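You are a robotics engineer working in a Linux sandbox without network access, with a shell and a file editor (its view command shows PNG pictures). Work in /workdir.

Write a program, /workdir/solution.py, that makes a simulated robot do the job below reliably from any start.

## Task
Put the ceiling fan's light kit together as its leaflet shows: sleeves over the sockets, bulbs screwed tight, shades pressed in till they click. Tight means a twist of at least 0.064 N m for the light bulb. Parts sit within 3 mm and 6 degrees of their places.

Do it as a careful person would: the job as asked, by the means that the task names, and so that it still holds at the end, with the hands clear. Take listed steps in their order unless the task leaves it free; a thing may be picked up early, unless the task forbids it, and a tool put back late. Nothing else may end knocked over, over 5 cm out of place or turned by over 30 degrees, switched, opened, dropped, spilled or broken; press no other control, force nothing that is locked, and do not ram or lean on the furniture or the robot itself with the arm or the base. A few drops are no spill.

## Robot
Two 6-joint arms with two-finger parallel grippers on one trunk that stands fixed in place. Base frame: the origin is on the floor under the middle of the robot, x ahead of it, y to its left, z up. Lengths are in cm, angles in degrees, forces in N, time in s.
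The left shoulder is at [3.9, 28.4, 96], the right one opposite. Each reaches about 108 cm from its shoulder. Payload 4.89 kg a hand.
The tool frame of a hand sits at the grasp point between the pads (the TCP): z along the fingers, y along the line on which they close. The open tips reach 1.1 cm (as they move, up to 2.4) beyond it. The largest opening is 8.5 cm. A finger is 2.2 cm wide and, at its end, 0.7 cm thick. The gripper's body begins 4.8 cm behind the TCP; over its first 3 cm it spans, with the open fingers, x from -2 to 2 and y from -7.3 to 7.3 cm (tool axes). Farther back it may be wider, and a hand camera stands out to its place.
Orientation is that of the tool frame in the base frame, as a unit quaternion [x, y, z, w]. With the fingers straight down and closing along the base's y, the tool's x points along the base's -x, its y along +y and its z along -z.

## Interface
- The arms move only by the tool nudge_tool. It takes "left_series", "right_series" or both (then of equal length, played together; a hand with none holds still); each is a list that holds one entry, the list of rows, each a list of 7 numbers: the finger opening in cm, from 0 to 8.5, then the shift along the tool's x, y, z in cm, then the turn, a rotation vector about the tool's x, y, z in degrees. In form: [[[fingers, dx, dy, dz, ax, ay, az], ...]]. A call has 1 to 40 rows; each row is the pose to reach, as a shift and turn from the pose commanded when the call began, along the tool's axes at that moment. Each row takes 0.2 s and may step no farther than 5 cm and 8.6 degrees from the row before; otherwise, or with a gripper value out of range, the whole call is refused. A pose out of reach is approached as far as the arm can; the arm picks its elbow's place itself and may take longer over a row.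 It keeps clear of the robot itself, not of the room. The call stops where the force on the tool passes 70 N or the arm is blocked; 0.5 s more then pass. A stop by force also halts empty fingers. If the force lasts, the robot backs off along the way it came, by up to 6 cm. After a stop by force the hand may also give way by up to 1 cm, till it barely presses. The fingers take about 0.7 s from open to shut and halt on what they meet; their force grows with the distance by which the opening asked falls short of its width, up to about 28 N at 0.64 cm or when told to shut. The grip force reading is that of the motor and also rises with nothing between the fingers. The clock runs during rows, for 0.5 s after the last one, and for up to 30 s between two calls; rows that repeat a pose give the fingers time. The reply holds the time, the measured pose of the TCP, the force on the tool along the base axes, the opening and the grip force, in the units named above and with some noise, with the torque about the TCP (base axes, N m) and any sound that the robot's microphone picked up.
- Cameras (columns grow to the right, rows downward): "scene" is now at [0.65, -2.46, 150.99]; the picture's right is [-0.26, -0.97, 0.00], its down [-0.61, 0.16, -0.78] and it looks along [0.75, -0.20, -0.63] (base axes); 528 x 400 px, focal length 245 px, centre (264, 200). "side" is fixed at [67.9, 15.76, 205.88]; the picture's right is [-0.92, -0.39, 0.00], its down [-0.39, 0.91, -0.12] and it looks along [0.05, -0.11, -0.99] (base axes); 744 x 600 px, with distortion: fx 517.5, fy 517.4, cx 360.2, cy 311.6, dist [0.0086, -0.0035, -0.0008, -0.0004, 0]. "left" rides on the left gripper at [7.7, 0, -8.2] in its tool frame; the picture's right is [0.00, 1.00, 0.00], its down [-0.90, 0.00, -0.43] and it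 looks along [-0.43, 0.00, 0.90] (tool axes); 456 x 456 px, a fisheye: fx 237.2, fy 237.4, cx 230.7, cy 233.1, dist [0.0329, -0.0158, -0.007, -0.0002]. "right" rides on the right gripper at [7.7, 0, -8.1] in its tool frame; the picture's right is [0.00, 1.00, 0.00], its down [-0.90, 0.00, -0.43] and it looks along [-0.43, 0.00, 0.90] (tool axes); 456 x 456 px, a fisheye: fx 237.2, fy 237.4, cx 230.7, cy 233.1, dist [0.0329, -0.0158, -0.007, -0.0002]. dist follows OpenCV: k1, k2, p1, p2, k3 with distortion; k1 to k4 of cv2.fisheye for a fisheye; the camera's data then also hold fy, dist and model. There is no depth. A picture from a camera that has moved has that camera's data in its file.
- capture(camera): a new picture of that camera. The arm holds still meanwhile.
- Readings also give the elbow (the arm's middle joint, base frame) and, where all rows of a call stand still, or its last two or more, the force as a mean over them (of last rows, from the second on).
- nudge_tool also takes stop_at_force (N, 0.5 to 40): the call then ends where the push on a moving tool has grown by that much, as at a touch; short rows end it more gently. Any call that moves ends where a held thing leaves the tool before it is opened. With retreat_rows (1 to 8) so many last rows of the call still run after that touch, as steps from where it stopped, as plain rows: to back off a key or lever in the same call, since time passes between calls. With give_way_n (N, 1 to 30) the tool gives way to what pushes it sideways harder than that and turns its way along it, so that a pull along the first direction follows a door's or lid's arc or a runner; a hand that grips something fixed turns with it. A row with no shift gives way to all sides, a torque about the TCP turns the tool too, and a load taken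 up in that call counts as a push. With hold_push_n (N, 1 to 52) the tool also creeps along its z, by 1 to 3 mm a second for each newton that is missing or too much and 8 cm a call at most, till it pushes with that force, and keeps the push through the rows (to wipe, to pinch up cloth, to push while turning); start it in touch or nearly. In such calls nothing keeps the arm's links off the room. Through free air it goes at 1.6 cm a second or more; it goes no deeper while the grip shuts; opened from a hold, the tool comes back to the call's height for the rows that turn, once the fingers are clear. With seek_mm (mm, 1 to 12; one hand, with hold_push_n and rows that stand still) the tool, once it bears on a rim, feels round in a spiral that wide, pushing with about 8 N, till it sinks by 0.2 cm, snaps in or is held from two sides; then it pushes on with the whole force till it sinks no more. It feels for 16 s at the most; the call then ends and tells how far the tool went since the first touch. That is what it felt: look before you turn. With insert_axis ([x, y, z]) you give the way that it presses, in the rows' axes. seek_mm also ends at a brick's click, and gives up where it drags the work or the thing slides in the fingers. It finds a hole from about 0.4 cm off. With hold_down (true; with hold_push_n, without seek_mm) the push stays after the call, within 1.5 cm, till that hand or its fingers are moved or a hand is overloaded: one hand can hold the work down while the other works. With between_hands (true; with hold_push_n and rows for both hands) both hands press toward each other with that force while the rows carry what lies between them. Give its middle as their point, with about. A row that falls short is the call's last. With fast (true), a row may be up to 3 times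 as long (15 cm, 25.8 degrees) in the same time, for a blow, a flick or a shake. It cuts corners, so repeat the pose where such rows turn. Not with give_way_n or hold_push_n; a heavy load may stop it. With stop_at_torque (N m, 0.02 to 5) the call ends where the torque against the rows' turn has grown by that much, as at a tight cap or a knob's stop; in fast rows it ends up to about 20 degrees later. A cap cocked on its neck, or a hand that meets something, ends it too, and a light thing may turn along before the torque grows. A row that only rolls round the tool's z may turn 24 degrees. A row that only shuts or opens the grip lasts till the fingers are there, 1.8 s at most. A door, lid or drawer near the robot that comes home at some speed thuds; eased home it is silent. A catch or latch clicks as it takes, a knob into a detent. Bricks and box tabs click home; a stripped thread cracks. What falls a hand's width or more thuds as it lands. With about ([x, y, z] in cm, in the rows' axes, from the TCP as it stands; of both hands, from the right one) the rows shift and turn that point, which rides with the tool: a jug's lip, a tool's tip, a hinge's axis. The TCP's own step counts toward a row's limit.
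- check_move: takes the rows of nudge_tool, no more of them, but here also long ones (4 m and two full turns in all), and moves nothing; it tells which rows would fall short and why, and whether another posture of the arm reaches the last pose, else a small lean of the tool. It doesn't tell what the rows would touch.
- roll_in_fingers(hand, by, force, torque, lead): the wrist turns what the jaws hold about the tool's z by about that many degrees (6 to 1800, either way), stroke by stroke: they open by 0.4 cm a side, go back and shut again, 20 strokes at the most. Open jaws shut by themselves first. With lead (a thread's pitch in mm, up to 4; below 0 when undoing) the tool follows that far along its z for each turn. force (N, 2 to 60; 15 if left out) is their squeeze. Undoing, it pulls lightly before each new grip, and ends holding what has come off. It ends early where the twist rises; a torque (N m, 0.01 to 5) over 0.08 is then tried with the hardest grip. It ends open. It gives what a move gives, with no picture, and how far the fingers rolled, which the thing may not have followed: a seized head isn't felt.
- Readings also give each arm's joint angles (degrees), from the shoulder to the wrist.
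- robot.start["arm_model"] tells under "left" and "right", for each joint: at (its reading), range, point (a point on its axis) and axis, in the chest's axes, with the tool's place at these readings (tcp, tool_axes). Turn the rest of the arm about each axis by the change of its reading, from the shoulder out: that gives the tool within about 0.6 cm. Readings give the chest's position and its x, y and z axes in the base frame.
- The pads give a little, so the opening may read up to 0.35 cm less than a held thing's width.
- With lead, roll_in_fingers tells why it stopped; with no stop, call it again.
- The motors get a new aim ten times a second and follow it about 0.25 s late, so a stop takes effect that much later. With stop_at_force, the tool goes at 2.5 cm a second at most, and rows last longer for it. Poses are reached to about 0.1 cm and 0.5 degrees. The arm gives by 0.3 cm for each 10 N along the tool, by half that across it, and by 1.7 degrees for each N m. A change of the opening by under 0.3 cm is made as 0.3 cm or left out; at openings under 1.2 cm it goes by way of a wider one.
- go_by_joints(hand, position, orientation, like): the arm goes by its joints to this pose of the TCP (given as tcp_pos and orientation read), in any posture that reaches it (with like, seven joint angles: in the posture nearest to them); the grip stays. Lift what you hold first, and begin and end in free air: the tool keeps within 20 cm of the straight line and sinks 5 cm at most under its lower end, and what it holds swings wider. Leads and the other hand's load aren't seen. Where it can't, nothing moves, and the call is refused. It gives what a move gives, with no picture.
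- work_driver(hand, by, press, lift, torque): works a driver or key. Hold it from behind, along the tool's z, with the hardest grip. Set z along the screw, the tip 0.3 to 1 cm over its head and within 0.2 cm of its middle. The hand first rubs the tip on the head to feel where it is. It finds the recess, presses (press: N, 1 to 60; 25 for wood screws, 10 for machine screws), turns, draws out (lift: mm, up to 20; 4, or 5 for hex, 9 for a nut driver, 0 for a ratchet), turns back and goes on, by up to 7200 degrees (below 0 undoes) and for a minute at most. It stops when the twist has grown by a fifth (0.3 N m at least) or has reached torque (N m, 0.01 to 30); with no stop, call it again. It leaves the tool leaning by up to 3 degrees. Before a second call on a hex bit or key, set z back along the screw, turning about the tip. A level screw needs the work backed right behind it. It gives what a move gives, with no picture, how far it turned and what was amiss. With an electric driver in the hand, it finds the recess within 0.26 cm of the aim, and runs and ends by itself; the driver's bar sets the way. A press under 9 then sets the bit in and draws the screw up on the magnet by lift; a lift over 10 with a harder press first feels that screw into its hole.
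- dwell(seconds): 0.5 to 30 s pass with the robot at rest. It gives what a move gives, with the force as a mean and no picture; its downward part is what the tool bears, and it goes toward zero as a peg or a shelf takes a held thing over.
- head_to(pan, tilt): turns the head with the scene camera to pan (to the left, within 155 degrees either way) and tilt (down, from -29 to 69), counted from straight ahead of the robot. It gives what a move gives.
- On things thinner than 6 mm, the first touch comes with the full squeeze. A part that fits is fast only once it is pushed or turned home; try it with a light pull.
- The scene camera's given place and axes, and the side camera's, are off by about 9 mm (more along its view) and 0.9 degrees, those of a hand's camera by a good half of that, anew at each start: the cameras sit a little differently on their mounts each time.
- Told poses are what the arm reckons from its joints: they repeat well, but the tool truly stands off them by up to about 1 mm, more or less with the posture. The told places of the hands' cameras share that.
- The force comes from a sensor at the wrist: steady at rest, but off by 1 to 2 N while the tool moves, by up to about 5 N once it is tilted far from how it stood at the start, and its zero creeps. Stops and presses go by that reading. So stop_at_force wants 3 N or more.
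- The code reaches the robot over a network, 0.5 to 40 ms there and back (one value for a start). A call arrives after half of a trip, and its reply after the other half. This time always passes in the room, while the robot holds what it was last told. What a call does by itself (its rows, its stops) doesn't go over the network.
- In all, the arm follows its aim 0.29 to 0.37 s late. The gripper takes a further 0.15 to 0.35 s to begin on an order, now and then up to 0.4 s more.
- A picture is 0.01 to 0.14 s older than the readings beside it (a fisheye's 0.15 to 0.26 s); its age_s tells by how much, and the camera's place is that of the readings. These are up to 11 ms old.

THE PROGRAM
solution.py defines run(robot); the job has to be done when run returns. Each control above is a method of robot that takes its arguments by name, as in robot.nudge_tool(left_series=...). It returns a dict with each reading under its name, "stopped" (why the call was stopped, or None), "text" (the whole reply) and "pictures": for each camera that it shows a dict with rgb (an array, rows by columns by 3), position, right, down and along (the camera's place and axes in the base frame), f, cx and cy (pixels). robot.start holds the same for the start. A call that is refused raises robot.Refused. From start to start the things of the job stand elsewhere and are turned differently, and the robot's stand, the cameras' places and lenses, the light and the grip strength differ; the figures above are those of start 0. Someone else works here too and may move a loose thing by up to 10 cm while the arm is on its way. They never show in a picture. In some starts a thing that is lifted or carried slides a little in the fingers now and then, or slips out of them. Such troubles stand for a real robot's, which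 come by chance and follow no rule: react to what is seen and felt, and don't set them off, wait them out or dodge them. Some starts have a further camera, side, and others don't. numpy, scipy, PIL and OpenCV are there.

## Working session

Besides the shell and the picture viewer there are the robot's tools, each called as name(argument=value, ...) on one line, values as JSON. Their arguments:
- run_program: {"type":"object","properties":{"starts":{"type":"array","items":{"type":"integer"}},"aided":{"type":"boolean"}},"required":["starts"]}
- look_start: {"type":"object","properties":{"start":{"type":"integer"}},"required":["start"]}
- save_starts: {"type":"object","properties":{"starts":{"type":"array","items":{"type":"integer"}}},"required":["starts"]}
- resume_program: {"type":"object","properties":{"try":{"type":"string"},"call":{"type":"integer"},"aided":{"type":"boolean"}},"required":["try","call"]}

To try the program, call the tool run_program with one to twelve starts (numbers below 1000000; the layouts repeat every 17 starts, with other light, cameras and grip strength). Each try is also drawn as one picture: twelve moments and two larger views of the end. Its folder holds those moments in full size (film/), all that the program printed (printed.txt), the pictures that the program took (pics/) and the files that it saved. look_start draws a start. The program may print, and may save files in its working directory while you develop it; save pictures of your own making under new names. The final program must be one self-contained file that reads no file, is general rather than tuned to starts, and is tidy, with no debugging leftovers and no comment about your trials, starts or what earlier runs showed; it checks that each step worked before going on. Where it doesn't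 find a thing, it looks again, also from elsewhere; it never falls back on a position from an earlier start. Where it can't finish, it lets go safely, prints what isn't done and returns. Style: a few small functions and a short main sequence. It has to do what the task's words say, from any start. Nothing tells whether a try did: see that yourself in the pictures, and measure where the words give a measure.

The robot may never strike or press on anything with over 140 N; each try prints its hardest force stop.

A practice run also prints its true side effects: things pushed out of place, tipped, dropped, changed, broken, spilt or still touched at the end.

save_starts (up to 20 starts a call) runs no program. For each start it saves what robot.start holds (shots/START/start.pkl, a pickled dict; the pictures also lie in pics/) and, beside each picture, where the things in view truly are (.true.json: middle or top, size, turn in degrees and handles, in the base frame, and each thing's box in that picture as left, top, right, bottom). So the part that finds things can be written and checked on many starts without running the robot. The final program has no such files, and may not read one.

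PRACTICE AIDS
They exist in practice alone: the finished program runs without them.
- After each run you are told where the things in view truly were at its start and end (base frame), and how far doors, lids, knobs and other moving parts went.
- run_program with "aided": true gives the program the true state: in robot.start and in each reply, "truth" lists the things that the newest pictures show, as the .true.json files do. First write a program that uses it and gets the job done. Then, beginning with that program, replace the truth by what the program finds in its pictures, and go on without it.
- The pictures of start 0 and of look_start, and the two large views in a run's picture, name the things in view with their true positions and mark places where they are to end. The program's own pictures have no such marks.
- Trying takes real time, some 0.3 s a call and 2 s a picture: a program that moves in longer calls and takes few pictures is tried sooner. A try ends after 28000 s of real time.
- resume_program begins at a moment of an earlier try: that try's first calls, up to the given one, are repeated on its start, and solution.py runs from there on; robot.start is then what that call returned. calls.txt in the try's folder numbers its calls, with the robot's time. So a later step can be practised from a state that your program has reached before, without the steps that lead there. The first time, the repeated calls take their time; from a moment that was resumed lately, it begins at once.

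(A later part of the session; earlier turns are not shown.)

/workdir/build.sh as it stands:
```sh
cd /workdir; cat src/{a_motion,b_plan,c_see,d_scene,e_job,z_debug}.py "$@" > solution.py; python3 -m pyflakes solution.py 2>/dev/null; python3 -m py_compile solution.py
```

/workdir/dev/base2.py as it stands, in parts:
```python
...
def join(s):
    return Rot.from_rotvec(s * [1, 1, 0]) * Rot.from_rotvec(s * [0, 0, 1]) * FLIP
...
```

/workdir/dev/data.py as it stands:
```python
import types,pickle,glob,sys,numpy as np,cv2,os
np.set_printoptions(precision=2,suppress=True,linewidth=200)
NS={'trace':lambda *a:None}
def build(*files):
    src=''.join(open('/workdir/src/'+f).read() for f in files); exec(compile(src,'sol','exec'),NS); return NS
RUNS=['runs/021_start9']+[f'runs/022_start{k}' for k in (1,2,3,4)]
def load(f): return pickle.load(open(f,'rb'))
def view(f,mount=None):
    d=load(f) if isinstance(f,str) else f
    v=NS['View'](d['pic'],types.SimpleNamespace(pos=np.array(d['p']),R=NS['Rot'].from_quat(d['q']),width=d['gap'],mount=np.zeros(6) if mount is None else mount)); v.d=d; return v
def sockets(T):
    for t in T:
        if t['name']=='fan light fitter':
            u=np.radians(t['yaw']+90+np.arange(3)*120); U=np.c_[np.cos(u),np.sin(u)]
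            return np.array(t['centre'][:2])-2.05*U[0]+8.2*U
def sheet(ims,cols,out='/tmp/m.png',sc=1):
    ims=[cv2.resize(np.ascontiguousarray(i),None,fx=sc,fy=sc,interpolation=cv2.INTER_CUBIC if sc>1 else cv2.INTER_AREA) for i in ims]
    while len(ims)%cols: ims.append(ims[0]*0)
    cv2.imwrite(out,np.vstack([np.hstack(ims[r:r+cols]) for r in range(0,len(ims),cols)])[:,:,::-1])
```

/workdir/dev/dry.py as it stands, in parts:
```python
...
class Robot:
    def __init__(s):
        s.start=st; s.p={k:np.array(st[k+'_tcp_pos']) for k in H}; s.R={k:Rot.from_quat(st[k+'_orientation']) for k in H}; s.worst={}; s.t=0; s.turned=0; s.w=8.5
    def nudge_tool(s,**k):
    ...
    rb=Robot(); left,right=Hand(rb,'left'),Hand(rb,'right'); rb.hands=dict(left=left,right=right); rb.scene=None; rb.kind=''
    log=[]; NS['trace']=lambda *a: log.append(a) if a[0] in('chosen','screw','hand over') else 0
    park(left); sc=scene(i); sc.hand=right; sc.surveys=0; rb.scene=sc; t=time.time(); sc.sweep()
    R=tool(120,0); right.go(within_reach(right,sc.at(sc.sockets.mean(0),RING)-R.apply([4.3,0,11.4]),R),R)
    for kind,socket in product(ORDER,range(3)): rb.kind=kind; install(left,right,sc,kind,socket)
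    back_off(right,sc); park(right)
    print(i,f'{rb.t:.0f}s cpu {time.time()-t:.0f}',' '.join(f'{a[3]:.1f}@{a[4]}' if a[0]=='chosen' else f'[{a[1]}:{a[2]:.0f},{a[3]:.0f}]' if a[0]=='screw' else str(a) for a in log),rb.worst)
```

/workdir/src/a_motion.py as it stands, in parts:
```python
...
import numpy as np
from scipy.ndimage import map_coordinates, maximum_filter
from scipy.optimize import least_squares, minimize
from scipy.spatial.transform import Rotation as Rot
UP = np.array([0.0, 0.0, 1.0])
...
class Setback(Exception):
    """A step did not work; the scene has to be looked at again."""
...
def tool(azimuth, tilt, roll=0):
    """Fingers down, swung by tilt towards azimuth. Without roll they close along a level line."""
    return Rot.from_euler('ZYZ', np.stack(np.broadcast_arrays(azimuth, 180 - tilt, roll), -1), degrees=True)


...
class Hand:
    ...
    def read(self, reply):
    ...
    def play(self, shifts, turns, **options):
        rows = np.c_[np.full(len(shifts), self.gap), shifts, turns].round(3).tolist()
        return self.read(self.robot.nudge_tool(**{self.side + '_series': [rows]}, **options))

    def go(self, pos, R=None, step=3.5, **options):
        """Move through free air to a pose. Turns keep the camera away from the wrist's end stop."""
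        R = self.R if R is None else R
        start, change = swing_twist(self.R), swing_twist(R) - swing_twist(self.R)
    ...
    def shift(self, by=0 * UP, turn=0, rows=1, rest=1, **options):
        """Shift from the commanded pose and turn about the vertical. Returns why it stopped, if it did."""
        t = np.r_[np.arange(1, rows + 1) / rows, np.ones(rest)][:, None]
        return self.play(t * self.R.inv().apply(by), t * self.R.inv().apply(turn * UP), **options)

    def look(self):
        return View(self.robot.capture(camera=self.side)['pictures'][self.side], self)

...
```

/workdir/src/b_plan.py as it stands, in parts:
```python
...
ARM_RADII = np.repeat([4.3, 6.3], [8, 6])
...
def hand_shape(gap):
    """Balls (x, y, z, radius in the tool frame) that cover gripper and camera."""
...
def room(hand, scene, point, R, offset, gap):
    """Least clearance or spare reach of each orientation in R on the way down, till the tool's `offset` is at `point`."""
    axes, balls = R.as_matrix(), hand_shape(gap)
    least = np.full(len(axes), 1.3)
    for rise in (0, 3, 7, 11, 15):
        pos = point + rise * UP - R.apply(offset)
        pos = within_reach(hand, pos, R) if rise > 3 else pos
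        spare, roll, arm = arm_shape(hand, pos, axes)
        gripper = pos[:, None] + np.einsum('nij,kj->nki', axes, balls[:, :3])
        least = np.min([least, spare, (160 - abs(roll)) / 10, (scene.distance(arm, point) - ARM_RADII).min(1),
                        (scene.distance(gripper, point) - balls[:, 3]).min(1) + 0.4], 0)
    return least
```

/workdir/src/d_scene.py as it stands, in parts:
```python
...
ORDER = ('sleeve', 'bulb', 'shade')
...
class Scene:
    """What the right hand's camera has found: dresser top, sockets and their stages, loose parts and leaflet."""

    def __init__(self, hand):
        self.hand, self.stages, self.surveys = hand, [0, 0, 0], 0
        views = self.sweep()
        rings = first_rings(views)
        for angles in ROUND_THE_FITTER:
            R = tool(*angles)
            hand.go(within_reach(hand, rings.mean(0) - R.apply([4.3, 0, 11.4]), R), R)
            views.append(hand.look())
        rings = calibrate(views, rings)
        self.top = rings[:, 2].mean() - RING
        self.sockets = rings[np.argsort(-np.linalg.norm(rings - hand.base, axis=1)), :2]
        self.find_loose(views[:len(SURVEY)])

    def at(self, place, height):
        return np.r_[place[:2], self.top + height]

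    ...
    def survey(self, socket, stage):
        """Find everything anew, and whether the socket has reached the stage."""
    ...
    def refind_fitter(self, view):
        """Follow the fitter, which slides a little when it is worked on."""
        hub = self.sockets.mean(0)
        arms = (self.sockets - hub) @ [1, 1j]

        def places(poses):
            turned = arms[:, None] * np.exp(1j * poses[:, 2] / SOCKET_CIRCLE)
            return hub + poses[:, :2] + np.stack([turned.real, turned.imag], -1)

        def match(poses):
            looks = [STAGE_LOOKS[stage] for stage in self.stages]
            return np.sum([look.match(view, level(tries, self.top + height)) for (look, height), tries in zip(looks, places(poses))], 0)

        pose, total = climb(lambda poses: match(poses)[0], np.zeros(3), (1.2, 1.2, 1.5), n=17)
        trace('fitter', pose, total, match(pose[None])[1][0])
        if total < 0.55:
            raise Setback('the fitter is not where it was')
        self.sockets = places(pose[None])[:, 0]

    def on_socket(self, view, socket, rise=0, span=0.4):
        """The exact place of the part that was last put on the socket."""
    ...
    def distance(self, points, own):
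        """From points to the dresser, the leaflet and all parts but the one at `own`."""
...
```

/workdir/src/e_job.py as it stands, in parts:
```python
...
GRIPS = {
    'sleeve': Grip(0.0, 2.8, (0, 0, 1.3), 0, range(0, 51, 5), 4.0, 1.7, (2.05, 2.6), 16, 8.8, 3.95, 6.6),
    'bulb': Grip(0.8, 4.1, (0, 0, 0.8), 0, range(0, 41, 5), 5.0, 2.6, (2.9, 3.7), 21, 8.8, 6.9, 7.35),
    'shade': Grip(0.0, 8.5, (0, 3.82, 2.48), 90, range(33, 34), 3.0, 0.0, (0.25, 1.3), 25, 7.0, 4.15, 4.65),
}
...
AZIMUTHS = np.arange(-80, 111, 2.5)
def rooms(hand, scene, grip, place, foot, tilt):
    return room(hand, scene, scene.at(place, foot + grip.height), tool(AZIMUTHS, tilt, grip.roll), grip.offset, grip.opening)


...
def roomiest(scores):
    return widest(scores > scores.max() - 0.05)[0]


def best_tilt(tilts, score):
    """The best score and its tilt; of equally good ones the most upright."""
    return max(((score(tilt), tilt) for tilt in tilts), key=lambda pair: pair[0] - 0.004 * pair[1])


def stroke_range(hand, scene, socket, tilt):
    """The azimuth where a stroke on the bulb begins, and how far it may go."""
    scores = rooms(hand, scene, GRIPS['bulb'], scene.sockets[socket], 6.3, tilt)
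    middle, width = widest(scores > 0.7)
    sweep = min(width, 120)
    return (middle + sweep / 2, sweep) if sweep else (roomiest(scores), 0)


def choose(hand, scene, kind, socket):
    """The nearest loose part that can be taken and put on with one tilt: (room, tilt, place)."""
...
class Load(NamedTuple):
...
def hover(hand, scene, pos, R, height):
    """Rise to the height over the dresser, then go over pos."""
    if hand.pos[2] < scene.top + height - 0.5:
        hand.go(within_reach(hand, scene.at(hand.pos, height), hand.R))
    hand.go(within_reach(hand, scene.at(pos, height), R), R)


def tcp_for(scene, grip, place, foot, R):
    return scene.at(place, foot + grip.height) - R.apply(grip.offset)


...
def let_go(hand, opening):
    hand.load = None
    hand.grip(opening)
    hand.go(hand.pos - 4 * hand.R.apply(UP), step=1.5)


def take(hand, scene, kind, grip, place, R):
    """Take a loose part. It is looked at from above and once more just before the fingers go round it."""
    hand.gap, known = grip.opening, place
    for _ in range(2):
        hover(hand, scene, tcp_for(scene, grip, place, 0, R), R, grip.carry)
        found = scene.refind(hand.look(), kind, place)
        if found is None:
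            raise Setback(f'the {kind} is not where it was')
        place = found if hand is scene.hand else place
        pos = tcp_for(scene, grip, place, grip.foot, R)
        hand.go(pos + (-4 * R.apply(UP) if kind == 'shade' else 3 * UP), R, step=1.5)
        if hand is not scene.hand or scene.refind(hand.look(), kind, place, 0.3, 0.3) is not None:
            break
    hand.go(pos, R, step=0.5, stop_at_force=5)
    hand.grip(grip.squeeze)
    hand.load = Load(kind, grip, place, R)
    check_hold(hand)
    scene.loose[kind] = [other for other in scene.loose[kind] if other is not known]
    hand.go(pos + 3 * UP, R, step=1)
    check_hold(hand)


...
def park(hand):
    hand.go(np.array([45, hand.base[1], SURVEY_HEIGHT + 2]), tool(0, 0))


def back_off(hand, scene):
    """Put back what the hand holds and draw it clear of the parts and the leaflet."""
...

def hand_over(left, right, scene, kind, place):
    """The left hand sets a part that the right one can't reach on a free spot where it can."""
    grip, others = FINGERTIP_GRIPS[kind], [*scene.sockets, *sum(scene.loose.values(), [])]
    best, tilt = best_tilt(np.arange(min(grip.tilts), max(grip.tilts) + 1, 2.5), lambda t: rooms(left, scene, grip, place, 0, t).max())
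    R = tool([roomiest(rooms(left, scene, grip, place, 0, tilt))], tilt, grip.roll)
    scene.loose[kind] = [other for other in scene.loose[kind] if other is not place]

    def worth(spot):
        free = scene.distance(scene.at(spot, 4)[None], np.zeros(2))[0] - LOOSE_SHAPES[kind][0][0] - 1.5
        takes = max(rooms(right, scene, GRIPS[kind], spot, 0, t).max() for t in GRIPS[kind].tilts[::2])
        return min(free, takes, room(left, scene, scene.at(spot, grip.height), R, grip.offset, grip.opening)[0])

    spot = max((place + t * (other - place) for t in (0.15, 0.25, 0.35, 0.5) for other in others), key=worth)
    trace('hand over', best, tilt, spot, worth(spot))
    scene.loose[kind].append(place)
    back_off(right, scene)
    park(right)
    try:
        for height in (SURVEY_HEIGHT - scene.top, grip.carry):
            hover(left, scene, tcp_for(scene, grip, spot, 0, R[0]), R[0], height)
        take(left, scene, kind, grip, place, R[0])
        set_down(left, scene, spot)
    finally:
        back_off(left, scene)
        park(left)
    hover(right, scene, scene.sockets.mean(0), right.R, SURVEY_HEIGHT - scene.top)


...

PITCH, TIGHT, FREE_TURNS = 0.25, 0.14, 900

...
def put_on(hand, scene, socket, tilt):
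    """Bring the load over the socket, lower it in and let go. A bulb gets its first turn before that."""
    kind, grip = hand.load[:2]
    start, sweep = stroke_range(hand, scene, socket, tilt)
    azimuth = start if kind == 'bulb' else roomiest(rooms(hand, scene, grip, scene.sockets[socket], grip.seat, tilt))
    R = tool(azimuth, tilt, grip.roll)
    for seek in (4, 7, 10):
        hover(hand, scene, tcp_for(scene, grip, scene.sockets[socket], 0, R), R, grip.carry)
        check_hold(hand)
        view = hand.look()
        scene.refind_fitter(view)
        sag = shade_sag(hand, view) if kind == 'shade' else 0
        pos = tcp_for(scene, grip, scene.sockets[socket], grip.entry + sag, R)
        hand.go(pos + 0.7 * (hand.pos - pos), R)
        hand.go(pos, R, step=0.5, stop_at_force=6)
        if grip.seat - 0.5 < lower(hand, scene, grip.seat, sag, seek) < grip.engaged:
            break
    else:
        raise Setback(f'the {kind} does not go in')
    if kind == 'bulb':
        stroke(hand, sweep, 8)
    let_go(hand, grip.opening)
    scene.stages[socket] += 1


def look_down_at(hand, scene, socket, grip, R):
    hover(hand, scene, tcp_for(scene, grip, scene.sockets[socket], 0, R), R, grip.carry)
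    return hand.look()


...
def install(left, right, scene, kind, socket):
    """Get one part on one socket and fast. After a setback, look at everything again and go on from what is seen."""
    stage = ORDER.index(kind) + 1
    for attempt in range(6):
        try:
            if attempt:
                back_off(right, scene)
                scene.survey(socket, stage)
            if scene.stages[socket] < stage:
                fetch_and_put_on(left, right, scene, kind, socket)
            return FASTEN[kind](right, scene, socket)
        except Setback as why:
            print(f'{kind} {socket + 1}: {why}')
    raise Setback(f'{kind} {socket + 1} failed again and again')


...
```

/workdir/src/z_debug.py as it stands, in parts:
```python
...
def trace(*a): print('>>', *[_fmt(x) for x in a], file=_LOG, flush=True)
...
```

```bash
cd /workdir && python3 - <<'E'
def sub(f, *pairs):
    s=open(f).read()
    for a,b in zip(pairs[::2],pairs[1::2]):
        assert s.count(a)==1,(f,a,s.count(a)); s=s.replace(a,b)
    open(f,'w').write(s)
sub('src/a_motion.py','import map_coordinates, maximum_filter','import maximum_filter','import least_squares, minimize','import least_squares')
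sub('src/b_plan.py','''    """Least clearance or spare reach of each orientation in R on the way down, till the tool's `offset` is at `point`."""
    axes, balls = R.as_matrix(), hand_shape(gap)
    least = np.full(len(axes), 1.3)
''','''    """Least clearance or spare reach of each orientation in R on the way down, till the tool's `offset` is at `point`.

    Where there is too little, the shortfalls add up.
    """
    axes, balls, least = R.as_matrix(), hand_shape(gap), 1.3
''','''        least = np.min([least, spare, (160 - abs(roll)) / 10, (scene.distance(arm, point) - ARM_RADII).min(1),
                        (scene.distance(gripper, point) - balls[:, 3]).min(1) + 0.4], 0)
    return least
''','''        least = np.minimum(least, [spare, (160 - abs(roll)) / 10, (scene.distance(arm, point) - ARM_RADII).min(1),
                                   (scene.distance(gripper, point) - balls[:, 3]).min(1) + 0.4])
    return least.min(0).clip(min=0) + least.clip(max=0).sum(0)
''')
sub('src/d_scene.py','''        self.hand, self.stages, self.surveys = hand, [0, 0, 0], 0
        views = self.sweep()
''','''        self.hand, self.stages, self.turned, self.surveys = hand, [0, 0, 0], [0, 0, 0], 0

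    def explore(self):
        """The first look: find the fitter, calibrate the camera on it and find the loose things."""
        hand, views = self.hand, self.sweep()
''','''    def __init__(self, hand):
        self.hand, self.stages, self.turned, self.surveys = hand, [0, 0, 0], [0, 0, 0], 0
''','''    def __init__(self, hand):
        self.hand, self.stages, self.turned, self.surveys = hand, [0, 0, 0], [0, 0, 0], 0
''','np.zeros(3), (1.2, 1.2, 1.5), n=17)','np.zeros(3), (1.5, 1.5, 1.5), n=21)')
s=open('src/e_job.py').read()
a=s.index('def look_down_at'); 
s=s[:a]+'''def look_down_at(hand, scene, socket, R):
    hover(hand, scene, tcp_for(scene, GRIPS['bulb'], scene.sockets[socket], 0, R), R, GRIPS['bulb'].carry)
    return hand.look()


def stroke(hand, sweep, step):
    """Turn the bulb in. Returns whether that met resistance."""
    return hand.shift(-PITCH * sweep / 360 * UP, -sweep, int(sweep / step) + 1, about=list(GRIPS['bulb'].offset), stop_at_torque=0.08)


def creep(hand, slack):
    """Turn on in small steps till the twist says tight."""
    for _ in range(30):
        hand.shift(turn=-0.6, about=list(GRIPS['bulb'].offset))
        if slack - hand.twist > TIGHT:
            return True
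    return False


def screw_bulb(hand, scene, socket):
    """Stroke by stroke. The bulb counts as tight when a fresh grip meets the full twist again."""
    grip = GRIPS['bulb']
    _, tilt = best_tilt(grip.tilts, lambda t: min(stroke_range(hand, scene, socket, t)[1], 100) / 60)
    start, sweep = stroke_range(hand, scene, socket, tilt)
    R, hand.gap, tight = tool(start, tilt), grip.opening, False
    place = scene.on_socket(look_down_at(hand, scene, socket, R), socket, rise=0.65 * (scene.turned[socket] < 400), span=1.3)
    trace('screw', tilt, start, sweep)
    foot = grip.seat - PITCH * min(scene.turned[socket], FREE_TURNS) / 360
    hand.go(tcp_for(scene, grip, place, foot + 3, R), R, step=2)
    hand.go(tcp_for(scene, grip, place, foot, R), R, step=0.5, stop_at_force=6)
    for _ in range(int(1500 / min(sweep, 75)) if sweep > 10 else 0):
        hand.grip(grip.squeeze)
        if not grip.widths[0] < hand.width < grip.widths[1]:
            raise Setback('the bulb is not between the fingers')
        slack = hand.twist
        if tight and creep(hand, slack):
            trace('TIGHT', scene.turned[socket], slack - hand.twist)
            return let_go(hand, grip.opening)
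        done = (R * hand.R.inv()).as_rotvec(degrees=True)[2]
        way, step = (sweep - done, 8) if scene.turned[socket] + sweep < FREE_TURNS else (min(sweep - done, 75), 2)
        tight = stroke(hand, max(way, 2), step) and creep(hand, slack)
        done = (R * hand.R.inv()).as_rotvec(degrees=True)[2]
        scene.turned[socket] += done
        hand.grip(grip.opening)
        hand.shift(turn=done, rows=int(abs(done) / 8) + 1, about=list(grip.offset))
    raise Setback('the bulb does not get tight')


def clicked(hand):
    """Whether the shade has snapped in since it was taken, and not popped out again."""
    heard = [sound for sound in hand.sounds if 'snap' in sound or 'pop' in sound]
    return bool(heard) and 'snap' in heard[-1]


def press(hand):
    """Press down till the shade snaps or the push goes wrong. Returns the push along the closing line."""
    hand.shift(rest=2)
    zero, floor = hand.force, hand.pos[2] - 2.2
    hand.shift(-1.5 * UP, rows=10, stop_at_force=4)
    while True:
        push = hand.force - zero
        aside = push @ hand.R.apply([0, 1, 0])
        if clicked(hand) or push[2] > 50 or abs(aside) > 7 or hand.pos[2] < floor:
            return aside
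        hand.shift(-0.25 * UP)


def click_shade(hand, scene, socket):
    """The open fingers press on both sides of the rim, a little before its middle where it is narrow enough for them."""
    rim, tip = scene.at(scene.sockets[socket], 12.85), np.array([2.55, 0, 0.57])
    scores = {tilt: room(hand, scene, rim, tool(AZIMUTHS, tilt), tip * [0, 0, 1], 8.5) for tilt in (20, 25, 30, 35)}
    _, tilt = best_tilt(scores, lambda tilt: min(scores[tilt].max(), 0.8))
    R, trim = tool(roomiest(scores[tilt]), tilt), 0
    across = R.apply([0, 1, 0])
    reach = R.apply([1.1, 0, 1.1]) + 1.55 * np.cross(across, UP)
    hover(hand, scene, hand.pos, hand.R, 21)
    hand.gap = 8.5
    for _ in range(4):
        place = scene.on_socket(look_down_at(hand, scene, socket, R), socket, rise=0.1, span=0.8)
        hand.go(scene.at(place, 13.7) - reach + trim * across, R, step=1.5)
        aside = press(hand)
        trace('pressed', clicked(hand), aside, trim, tilt)
        hand.shift(2.5 * UP, rows=6)
        if clicked(hand):
            return
        trim = np.clip(trim - 0.025 * aside, -0.3, 0.3)
    raise Setback('the shade does not click')


def inspect(hand, scene, socket):
    view = look_down_at(hand, scene, socket, hand.R)
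    scene.refind_fitter(view)
    scene.on_socket(view, socket)


def fetch_and_put_on(left, right, scene, kind, socket):
    best, tilt, place = choose(right, scene, kind, socket)
    trace('chosen', kind, socket, best, tilt, place)
    if best < 0.2 and kind != 'bulb' and place[1] > 0:
        hand_over(left, right, scene, kind, place)
        best, tilt, place = choose(right, scene, kind, socket)
    grip = GRIPS[kind]
    take(right, scene, kind, grip, place, tool(roomiest(rooms(right, scene, grip, place, grip.foot, tilt)), tilt, grip.roll))
    put_on(right, scene, socket, tilt)


def install(left, right, scene, kind, socket, again):
    """Get one part on one socket and fast. After a setback, look at everything anew and go on from what is seen."""
    stage = ORDER.index(kind) + 1
    if again:
        back_off(right, scene)
        scene.survey(socket, stage)
    if scene.stages[socket] < stage:
        fetch_and_put_on(left, right, scene, kind, socket)
    if kind == 'bulb':
        screw_bulb(right, scene, socket)
    if kind == 'shade' and not clicked(right):
        click_shade(right, scene, socket)
    inspect(right, scene, socket)


# ---------------------------------------------------------------- the job

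def persist(name, step, tries=6):
    """Try a step till it works. It is told whether it is being tried again."""
    for attempt in range(tries):
        try:
            step(attempt > 0)
            return True
        except (Setback, Refused) as why:
            print(f'{name}: {why}')
    return False


def withdraw(hand, scene):
    back_off(hand, scene)
    park(hand)


def run(robot):
    left, right = Hand(robot, 'left'), Hand(robot, 'right')
    scene, jobs = Scene(right), list(product(ORDER, range(3)))
    if persist('first look', lambda again: (park(left), scene.explore())):
        while jobs and persist(f'{jobs[0][0]} {jobs[0][1] + 1}', lambda again: install(left, right, scene, *jobs[0], again)):
            jobs.pop(0)
        persist('clearing the hand', lambda again: withdraw(right, scene))
    print('Not done: ' + ', '.join(f'{kind} {socket + 1}' for kind, socket in jobs) if jobs else 'The light kit is together.')
'''
s=s.replace("PITCH, TIGHT, FREE_TURNS = 0.25, 0.14, 900","PITCH, TIGHT, FREE_TURNS = 0.25, 0.17, 900")
s=s.replace("""        stroke(hand, sweep, 8)
    let_go""","""        stroke(hand, sweep, 8)
        scene.turned[socket] = sweep
    let_go""")
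s=s.replace("""    hand.load = Load(kind, grip, place, R)
""","""    hand.load, hand.sounds = Load(kind, grip, place, R), []
""")
s=s.replace("""    back_off(right, scene)
    park(right)
    try:""","""    withdraw(right, scene)
    try:""").replace("""        back_off(left, scene)
        park(left)
""","""        withdraw(left, scene)
""")
w=s[s.index('def withdraw'):s.index('def run')]
s=s.replace(w,'').replace('def hand_over',w+'def hand_over')
s=s.replace("""    rim, tip = scene.at(scene.sockets[socket], 12.85), np.array([2.55, 0, 0.57])
    scores = {tilt: room(hand, scene, rim, tool(AZIMUTHS, tilt), tip * [0, 0, 1], 8.5) for tilt in (20, 25, 30, 35)}
    _, tilt = best_tilt(scores, lambda tilt: min(scores[tilt].max(), 0.8))
    R, trim = tool(roomiest(scores[tilt]), tilt), 0
    across = R.apply([0, 1, 0])
    reach = R.apply([1.1, 0, 1.1]) + 1.55 * np.cross(across, UP)
""","""    aims = {tilt: (1.1 - 1.55 * np.cos(np.radians(tilt)), 0, 1.1 + 1.55 * np.sin(np.radians(tilt))) for tilt in (20, 25, 30, 35)}
    scores = {tilt: room(hand, scene, scene.at(scene.sockets[socket], 12.85), tool(AZIMUTHS, tilt), aims[tilt], 8.5) for tilt in aims}
    _, tilt = best_tilt(aims, lambda tilt: min(scores[tilt].max(), 0.8))
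    R, trim = tool(roomiest(scores[tilt]), tilt), 0
""").replace("scene.at(place, 13.7) - reach + trim * across, R","scene.at(place, 13.7) - R.apply(np.add(aims[tilt], [0, -trim, 0])), R")
s=s.replace("except (Setback, Refused) as why:","except Setback as why:")
open('src/e_job.py','w').write(s)
sub('src/a_motion.py','''        return self.read(self.robot.nudge_tool(**{self.side + '_series': [rows]}, **options))
''','''        try:
            return self.read(self.robot.nudge_tool(**{self.side + '_series': [rows]}, **options))
        except self.robot.Refused as why:
            raise Setback(f'a move was refused: {why}') from why
''')
sub('dev/dry.py',"install(left,right,sc,kind,socket)","install(left,right,sc,kind,socket,False)","sc.surveys=0;","sc.surveys=0; sc.turned=[0,0,0];",
 "a[0] in('chosen','screw','hand over')","a[0] in('chosen','screw','hand over','pressed')","else str(a) for a in log)","else f'p{a[4]}' if a[0]=='pressed' else str(a) for a in log)")
E
python3 dev/dry.py 2>&1 | cut -c1-400
```

```text
0 723s cpu 8 1.3@0 1.3@0 -3.0@45 ('hand over', np.float64(-1.619110483301399), np.float64(35.0), array([94.8,  8.8]), np.float64(1.2999999999999998)) 1.3@0 [0:75,120] 1.3@0 [0:75,120] 1.3@5 [0:75,120] 1.3@33 p20 1.3@33 p20 1.3@33 p20 {'hand l:take/hover': -0.4, 'arm l:hand_over/take': -1.6, 'hand l:hand_over/take': -0.4, 'arm l:take/grip': -1.6, 'arm l:set_down/hover': 0.1, 'hand l:set_down/hover'
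1 675s cpu 5 1.3@5 1.3@15 0.6@35 1.3@5 [5:72,110] 1.3@5 [0:75,120] 1.3@15 [0:75,120] 1.3@33 p20 1.3@33 p20 1.3@33 p20 {'hand r:take': 0.2, 'hand r:take/grip': 0.2}
2 685s cpu 5 1.3@10 1.3@10 1.3@20 1.3@10 [10:65,102] 1.3@0 [0:75,120] 1.3@0 [0:75,120] 1.3@33 p20 1.3@33 p20 1.3@33 p20 {}
3 678s cpu 5 1.3@10 1.3@15 1.3@35 1.3@15 [20:78,115] 1.3@0 [0:75,120] 1.3@10 [0:75,120] 1.3@33 p20 1.3@33 p20 1.3@33 p20 {}
4 670s cpu 5 1.3@0 1.3@10 1.3@30 1.3@5 [0:75,120] 1.3@0 [0:75,120] 1.3@15 [0:75,120] 1.3@33 p20 1.3@33 p20 1.3@33 p20 {}
5 676s cpu 5 1.3@5 1.3@15 1.3@20 1.3@10 [10:70,110] 1.3@0 [0:75,120] 1.3@5 [0:75,120] 1.3@33 p20 1.3@33 p20 1.3@33 p20 {}
6 669s cpu 4 1.3@0 1.3@5 1.3@10 1.3@5 [0:75,120] 1.3@0 [0:75,120] 1.3@5 [0:75,120] 1.3@33 p20 1.3@33 p20 1.3@33 p20 {}
7 675s cpu 4 1.3@15 1.3@10 0.7@20 1.3@15 [20:72,108] 1.3@10 [0:75,120] 1.3@25 [0:75,120] 1.3@33 p20 1.3@33 p20 1.3@33 p20 {}
8 670s cpu 4 1.3@0 1.3@10 1.3@25 1.3@0 [0:75,120] 1.3@0 [0:75,120] 1.3@15 [0:75,120] 1.3@33 p20 1.3@33 p20 1.3@33 p20 {}
9 677s cpu 4 1.3@15 1.3@5 1.3@35 1.3@20 [25:70,108] 1.3@0 [0:75,120] 1.3@5 [0:75,120] 1.3@33 p20 1.3@33 p20 1.3@33 p20 {}
10 672s cpu 5 1.3@5 1.3@15 1.3@35 1.3@10 [10:76,120] 1.3@0 [0:75,120] 1.3@10 [0:75,120] 1.3@33 p20 1.3@33 p20 1.3@33 p20 {}
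11 683s cpu 5 1.3@20 1.3@15 1.0@30 1.3@20 [30:70,105] 1.3@0 [0:75,120] 1.3@15 [0:75,120] 1.3@33 p20 1.3@33 p20 1.3@33 p20 {}
12 672s cpu 5 1.3@0 1.3@5 0.7@35 1.3@0 [0:75,120] 1.3@0 [0:75,120] 1.3@10 [0:75,120] 1.3@33 p20 1.3@33 p20 1.3@33 p20 {}
13 693s cpu 5 1.3@15 1.3@10 1.3@35 1.3@20 [25:65,102] 1.3@10 [15:82,120] 1.3@5 [0:75,120] 1.3@33 p20 1.3@33 p20 1.3@33 p20 {}
14 671s cpu 5 1.3@5 1.3@10 0.8@40 1.3@5 [5:79,120] 1.3@5 [0:75,120] 1.3@20 [0:75,120] 1.3@33 p20 1.3@33 p20 1.3@33 p20 {}
15 677s cpu 5 1.3@10 1.3@5 1.3@15 1.3@15 [20:72,115] 1.3@0 [0:75,120] 1.3@10 [0:75,120] 1.3@33 p20 1.3@33 p20 1.3@33 p20 {}
16 693s cpu 5 1.3@10 1.3@10 1.1@25 1.3@10 [15:75,120] 1.3@5 [5:80,112] 1.3@20 [0:75,120] 1.3@33 p20 1.3@33 p20 1.3@33 p20 {}
```

```bash
cd /workdir && python3 - <<'E'
def sub(f, *pairs):
    s=open(f).read()
    for a,b in zip(pairs[::2],pairs[1::2]):
        assert s.count(a)==1,(f,a,s.count(a)); s=s.replace(a,b)
    open(f,'w').write(s)
sub('src/e_job.py','''    place = scene.on_socket(look_down_at(hand, scene, socket, R), socket, rise=0.65 * (scene.turned[socket] < 400), span=1.3)
    trace('screw', tilt, start, sweep)
    foot = grip.seat - PITCH * min(scene.turned[socket], FREE_TURNS) / 360
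''','''    foot = grip.seat - PITCH * min(scene.turned[socket], FREE_TURNS) / 360
    place = scene.on_socket(look_down_at(hand, scene, socket, R), socket, rise=foot - BULB_HOME, span=1.3)
    trace('screw', tilt, start, sweep)
''',"PITCH, TIGHT, FREE_TURNS = 0.25, 0.17, 900","PITCH, BULB_HOME, FREE_TURNS, TIGHT = 0.25, 6.17, 900, 0.17")
sub('src/d_scene.py','''        hand, views = self.hand, self.sweep()
''','''        self.hand.mount[:] = 0
        hand, views = self.hand, self.sweep()
''')
E
cat dev/replay.py; bash build.sh; python3 dev/dry.py 3 | cut -c1-200
```

```text
import sys,time; sys.path.insert(0,'dev')
from data import *
globals().update(build('a_motion.py','b_plan.py','c_see.py','d_scene.py'))
class Fake:
    def __init__(s,run): s.files=sorted(glob.glob(run+'/*.pkl')); s.mount=np.zeros(6); s.base=np.array([6,-42,96.]); s.pos=np.array([60,-20,117.]); s.R=tool(0,0); s.T=[]
    def go(s,*a,**k): pass
    def look(s):
        v=view(s.files.pop(0),s.mount); s.T+=v.d['truth'] or []; return v
def trace(*a):
    if a[0] in LOOKS: print('  ',a[0],' '.join(f'{p[0]:.0f},{p[1]:.0f}:{s:.2f}' for p,s in a[1][:5]))
    elif a[0]=='calibrated': print('  cal',*a[1:5])
    else: print('  ',*a)
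NS['trace']=trace
if __name__=='__main__':
  for run in sys.argv[1:]:
    h=Fake(run); t=time.time(); print(run); sc=Scene(h)
    S=sockets(h.T); e=np.array([p-S[np.linalg.norm(S-p,axis=1).argmin()] for p in sc.sockets]); off=e.mean(0)
    out=[]
    for k,n in dict(sleeve='socket sleeve',bulb='light bulb',shade='bell shade').items():
        P=np.array([t['centre'][:2] for t in h.T if t['name']==n]); out.append(np.array([np.linalg.norm(P+off-p,axis=1).min() for p in sc.loose[k]]))
    print('   top',round(sc.top,2),'off',off,*out,round(time.time()-t))
    pickle.dump(dict(top=sc.top,sockets=sc.sockets,loose=sc.loose,leaflet=sc.leaflet,mount=h.mount),open(run+'/scene.pk','wb'))
3 678s cpu 5 1.3@10 1.3@15 1.3@35 1.3@15 [20:78,115] 1.3@0 [0:75,120] 1.3@10 [0:75,120] 1.3@33 p20 1.3@33 p20 1.3@33 p20 {}
```

```bash
cd /workdir && sed -i 's/sc=Scene(h)$/sc=Scene(h); sc.explore()/' dev/replay.py && python3 dev/replay.py runs/025_start4 2>&1 | tail -8
```

```text
runs/025_start4
  cal 32 0.25007025756605505 [-0.06  0.06 -0.19] [-0.14  0.04 -0.06]
   shade 93,-37:0.71 82,-53:0.69 77,-37:0.69 104,27:0.13 82,6:0.10
   bulb 80,6:0.59 74,5:0.59 86,6:0.58 86,-55:0.25 98,-38:0.23
   sleeve 80,13:0.53 71,14:0.52 98,0:0.41 62,32:0.15 62,28:0.10
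   leaflet [82.47 16.13  0.1 ] 0.7952541
   top 85.82 off [ 0.17 -0.14] [0.06 0.06 0.1 ] [0.13 0.06 0.17] [0.11 0.07 0.07] 22
```

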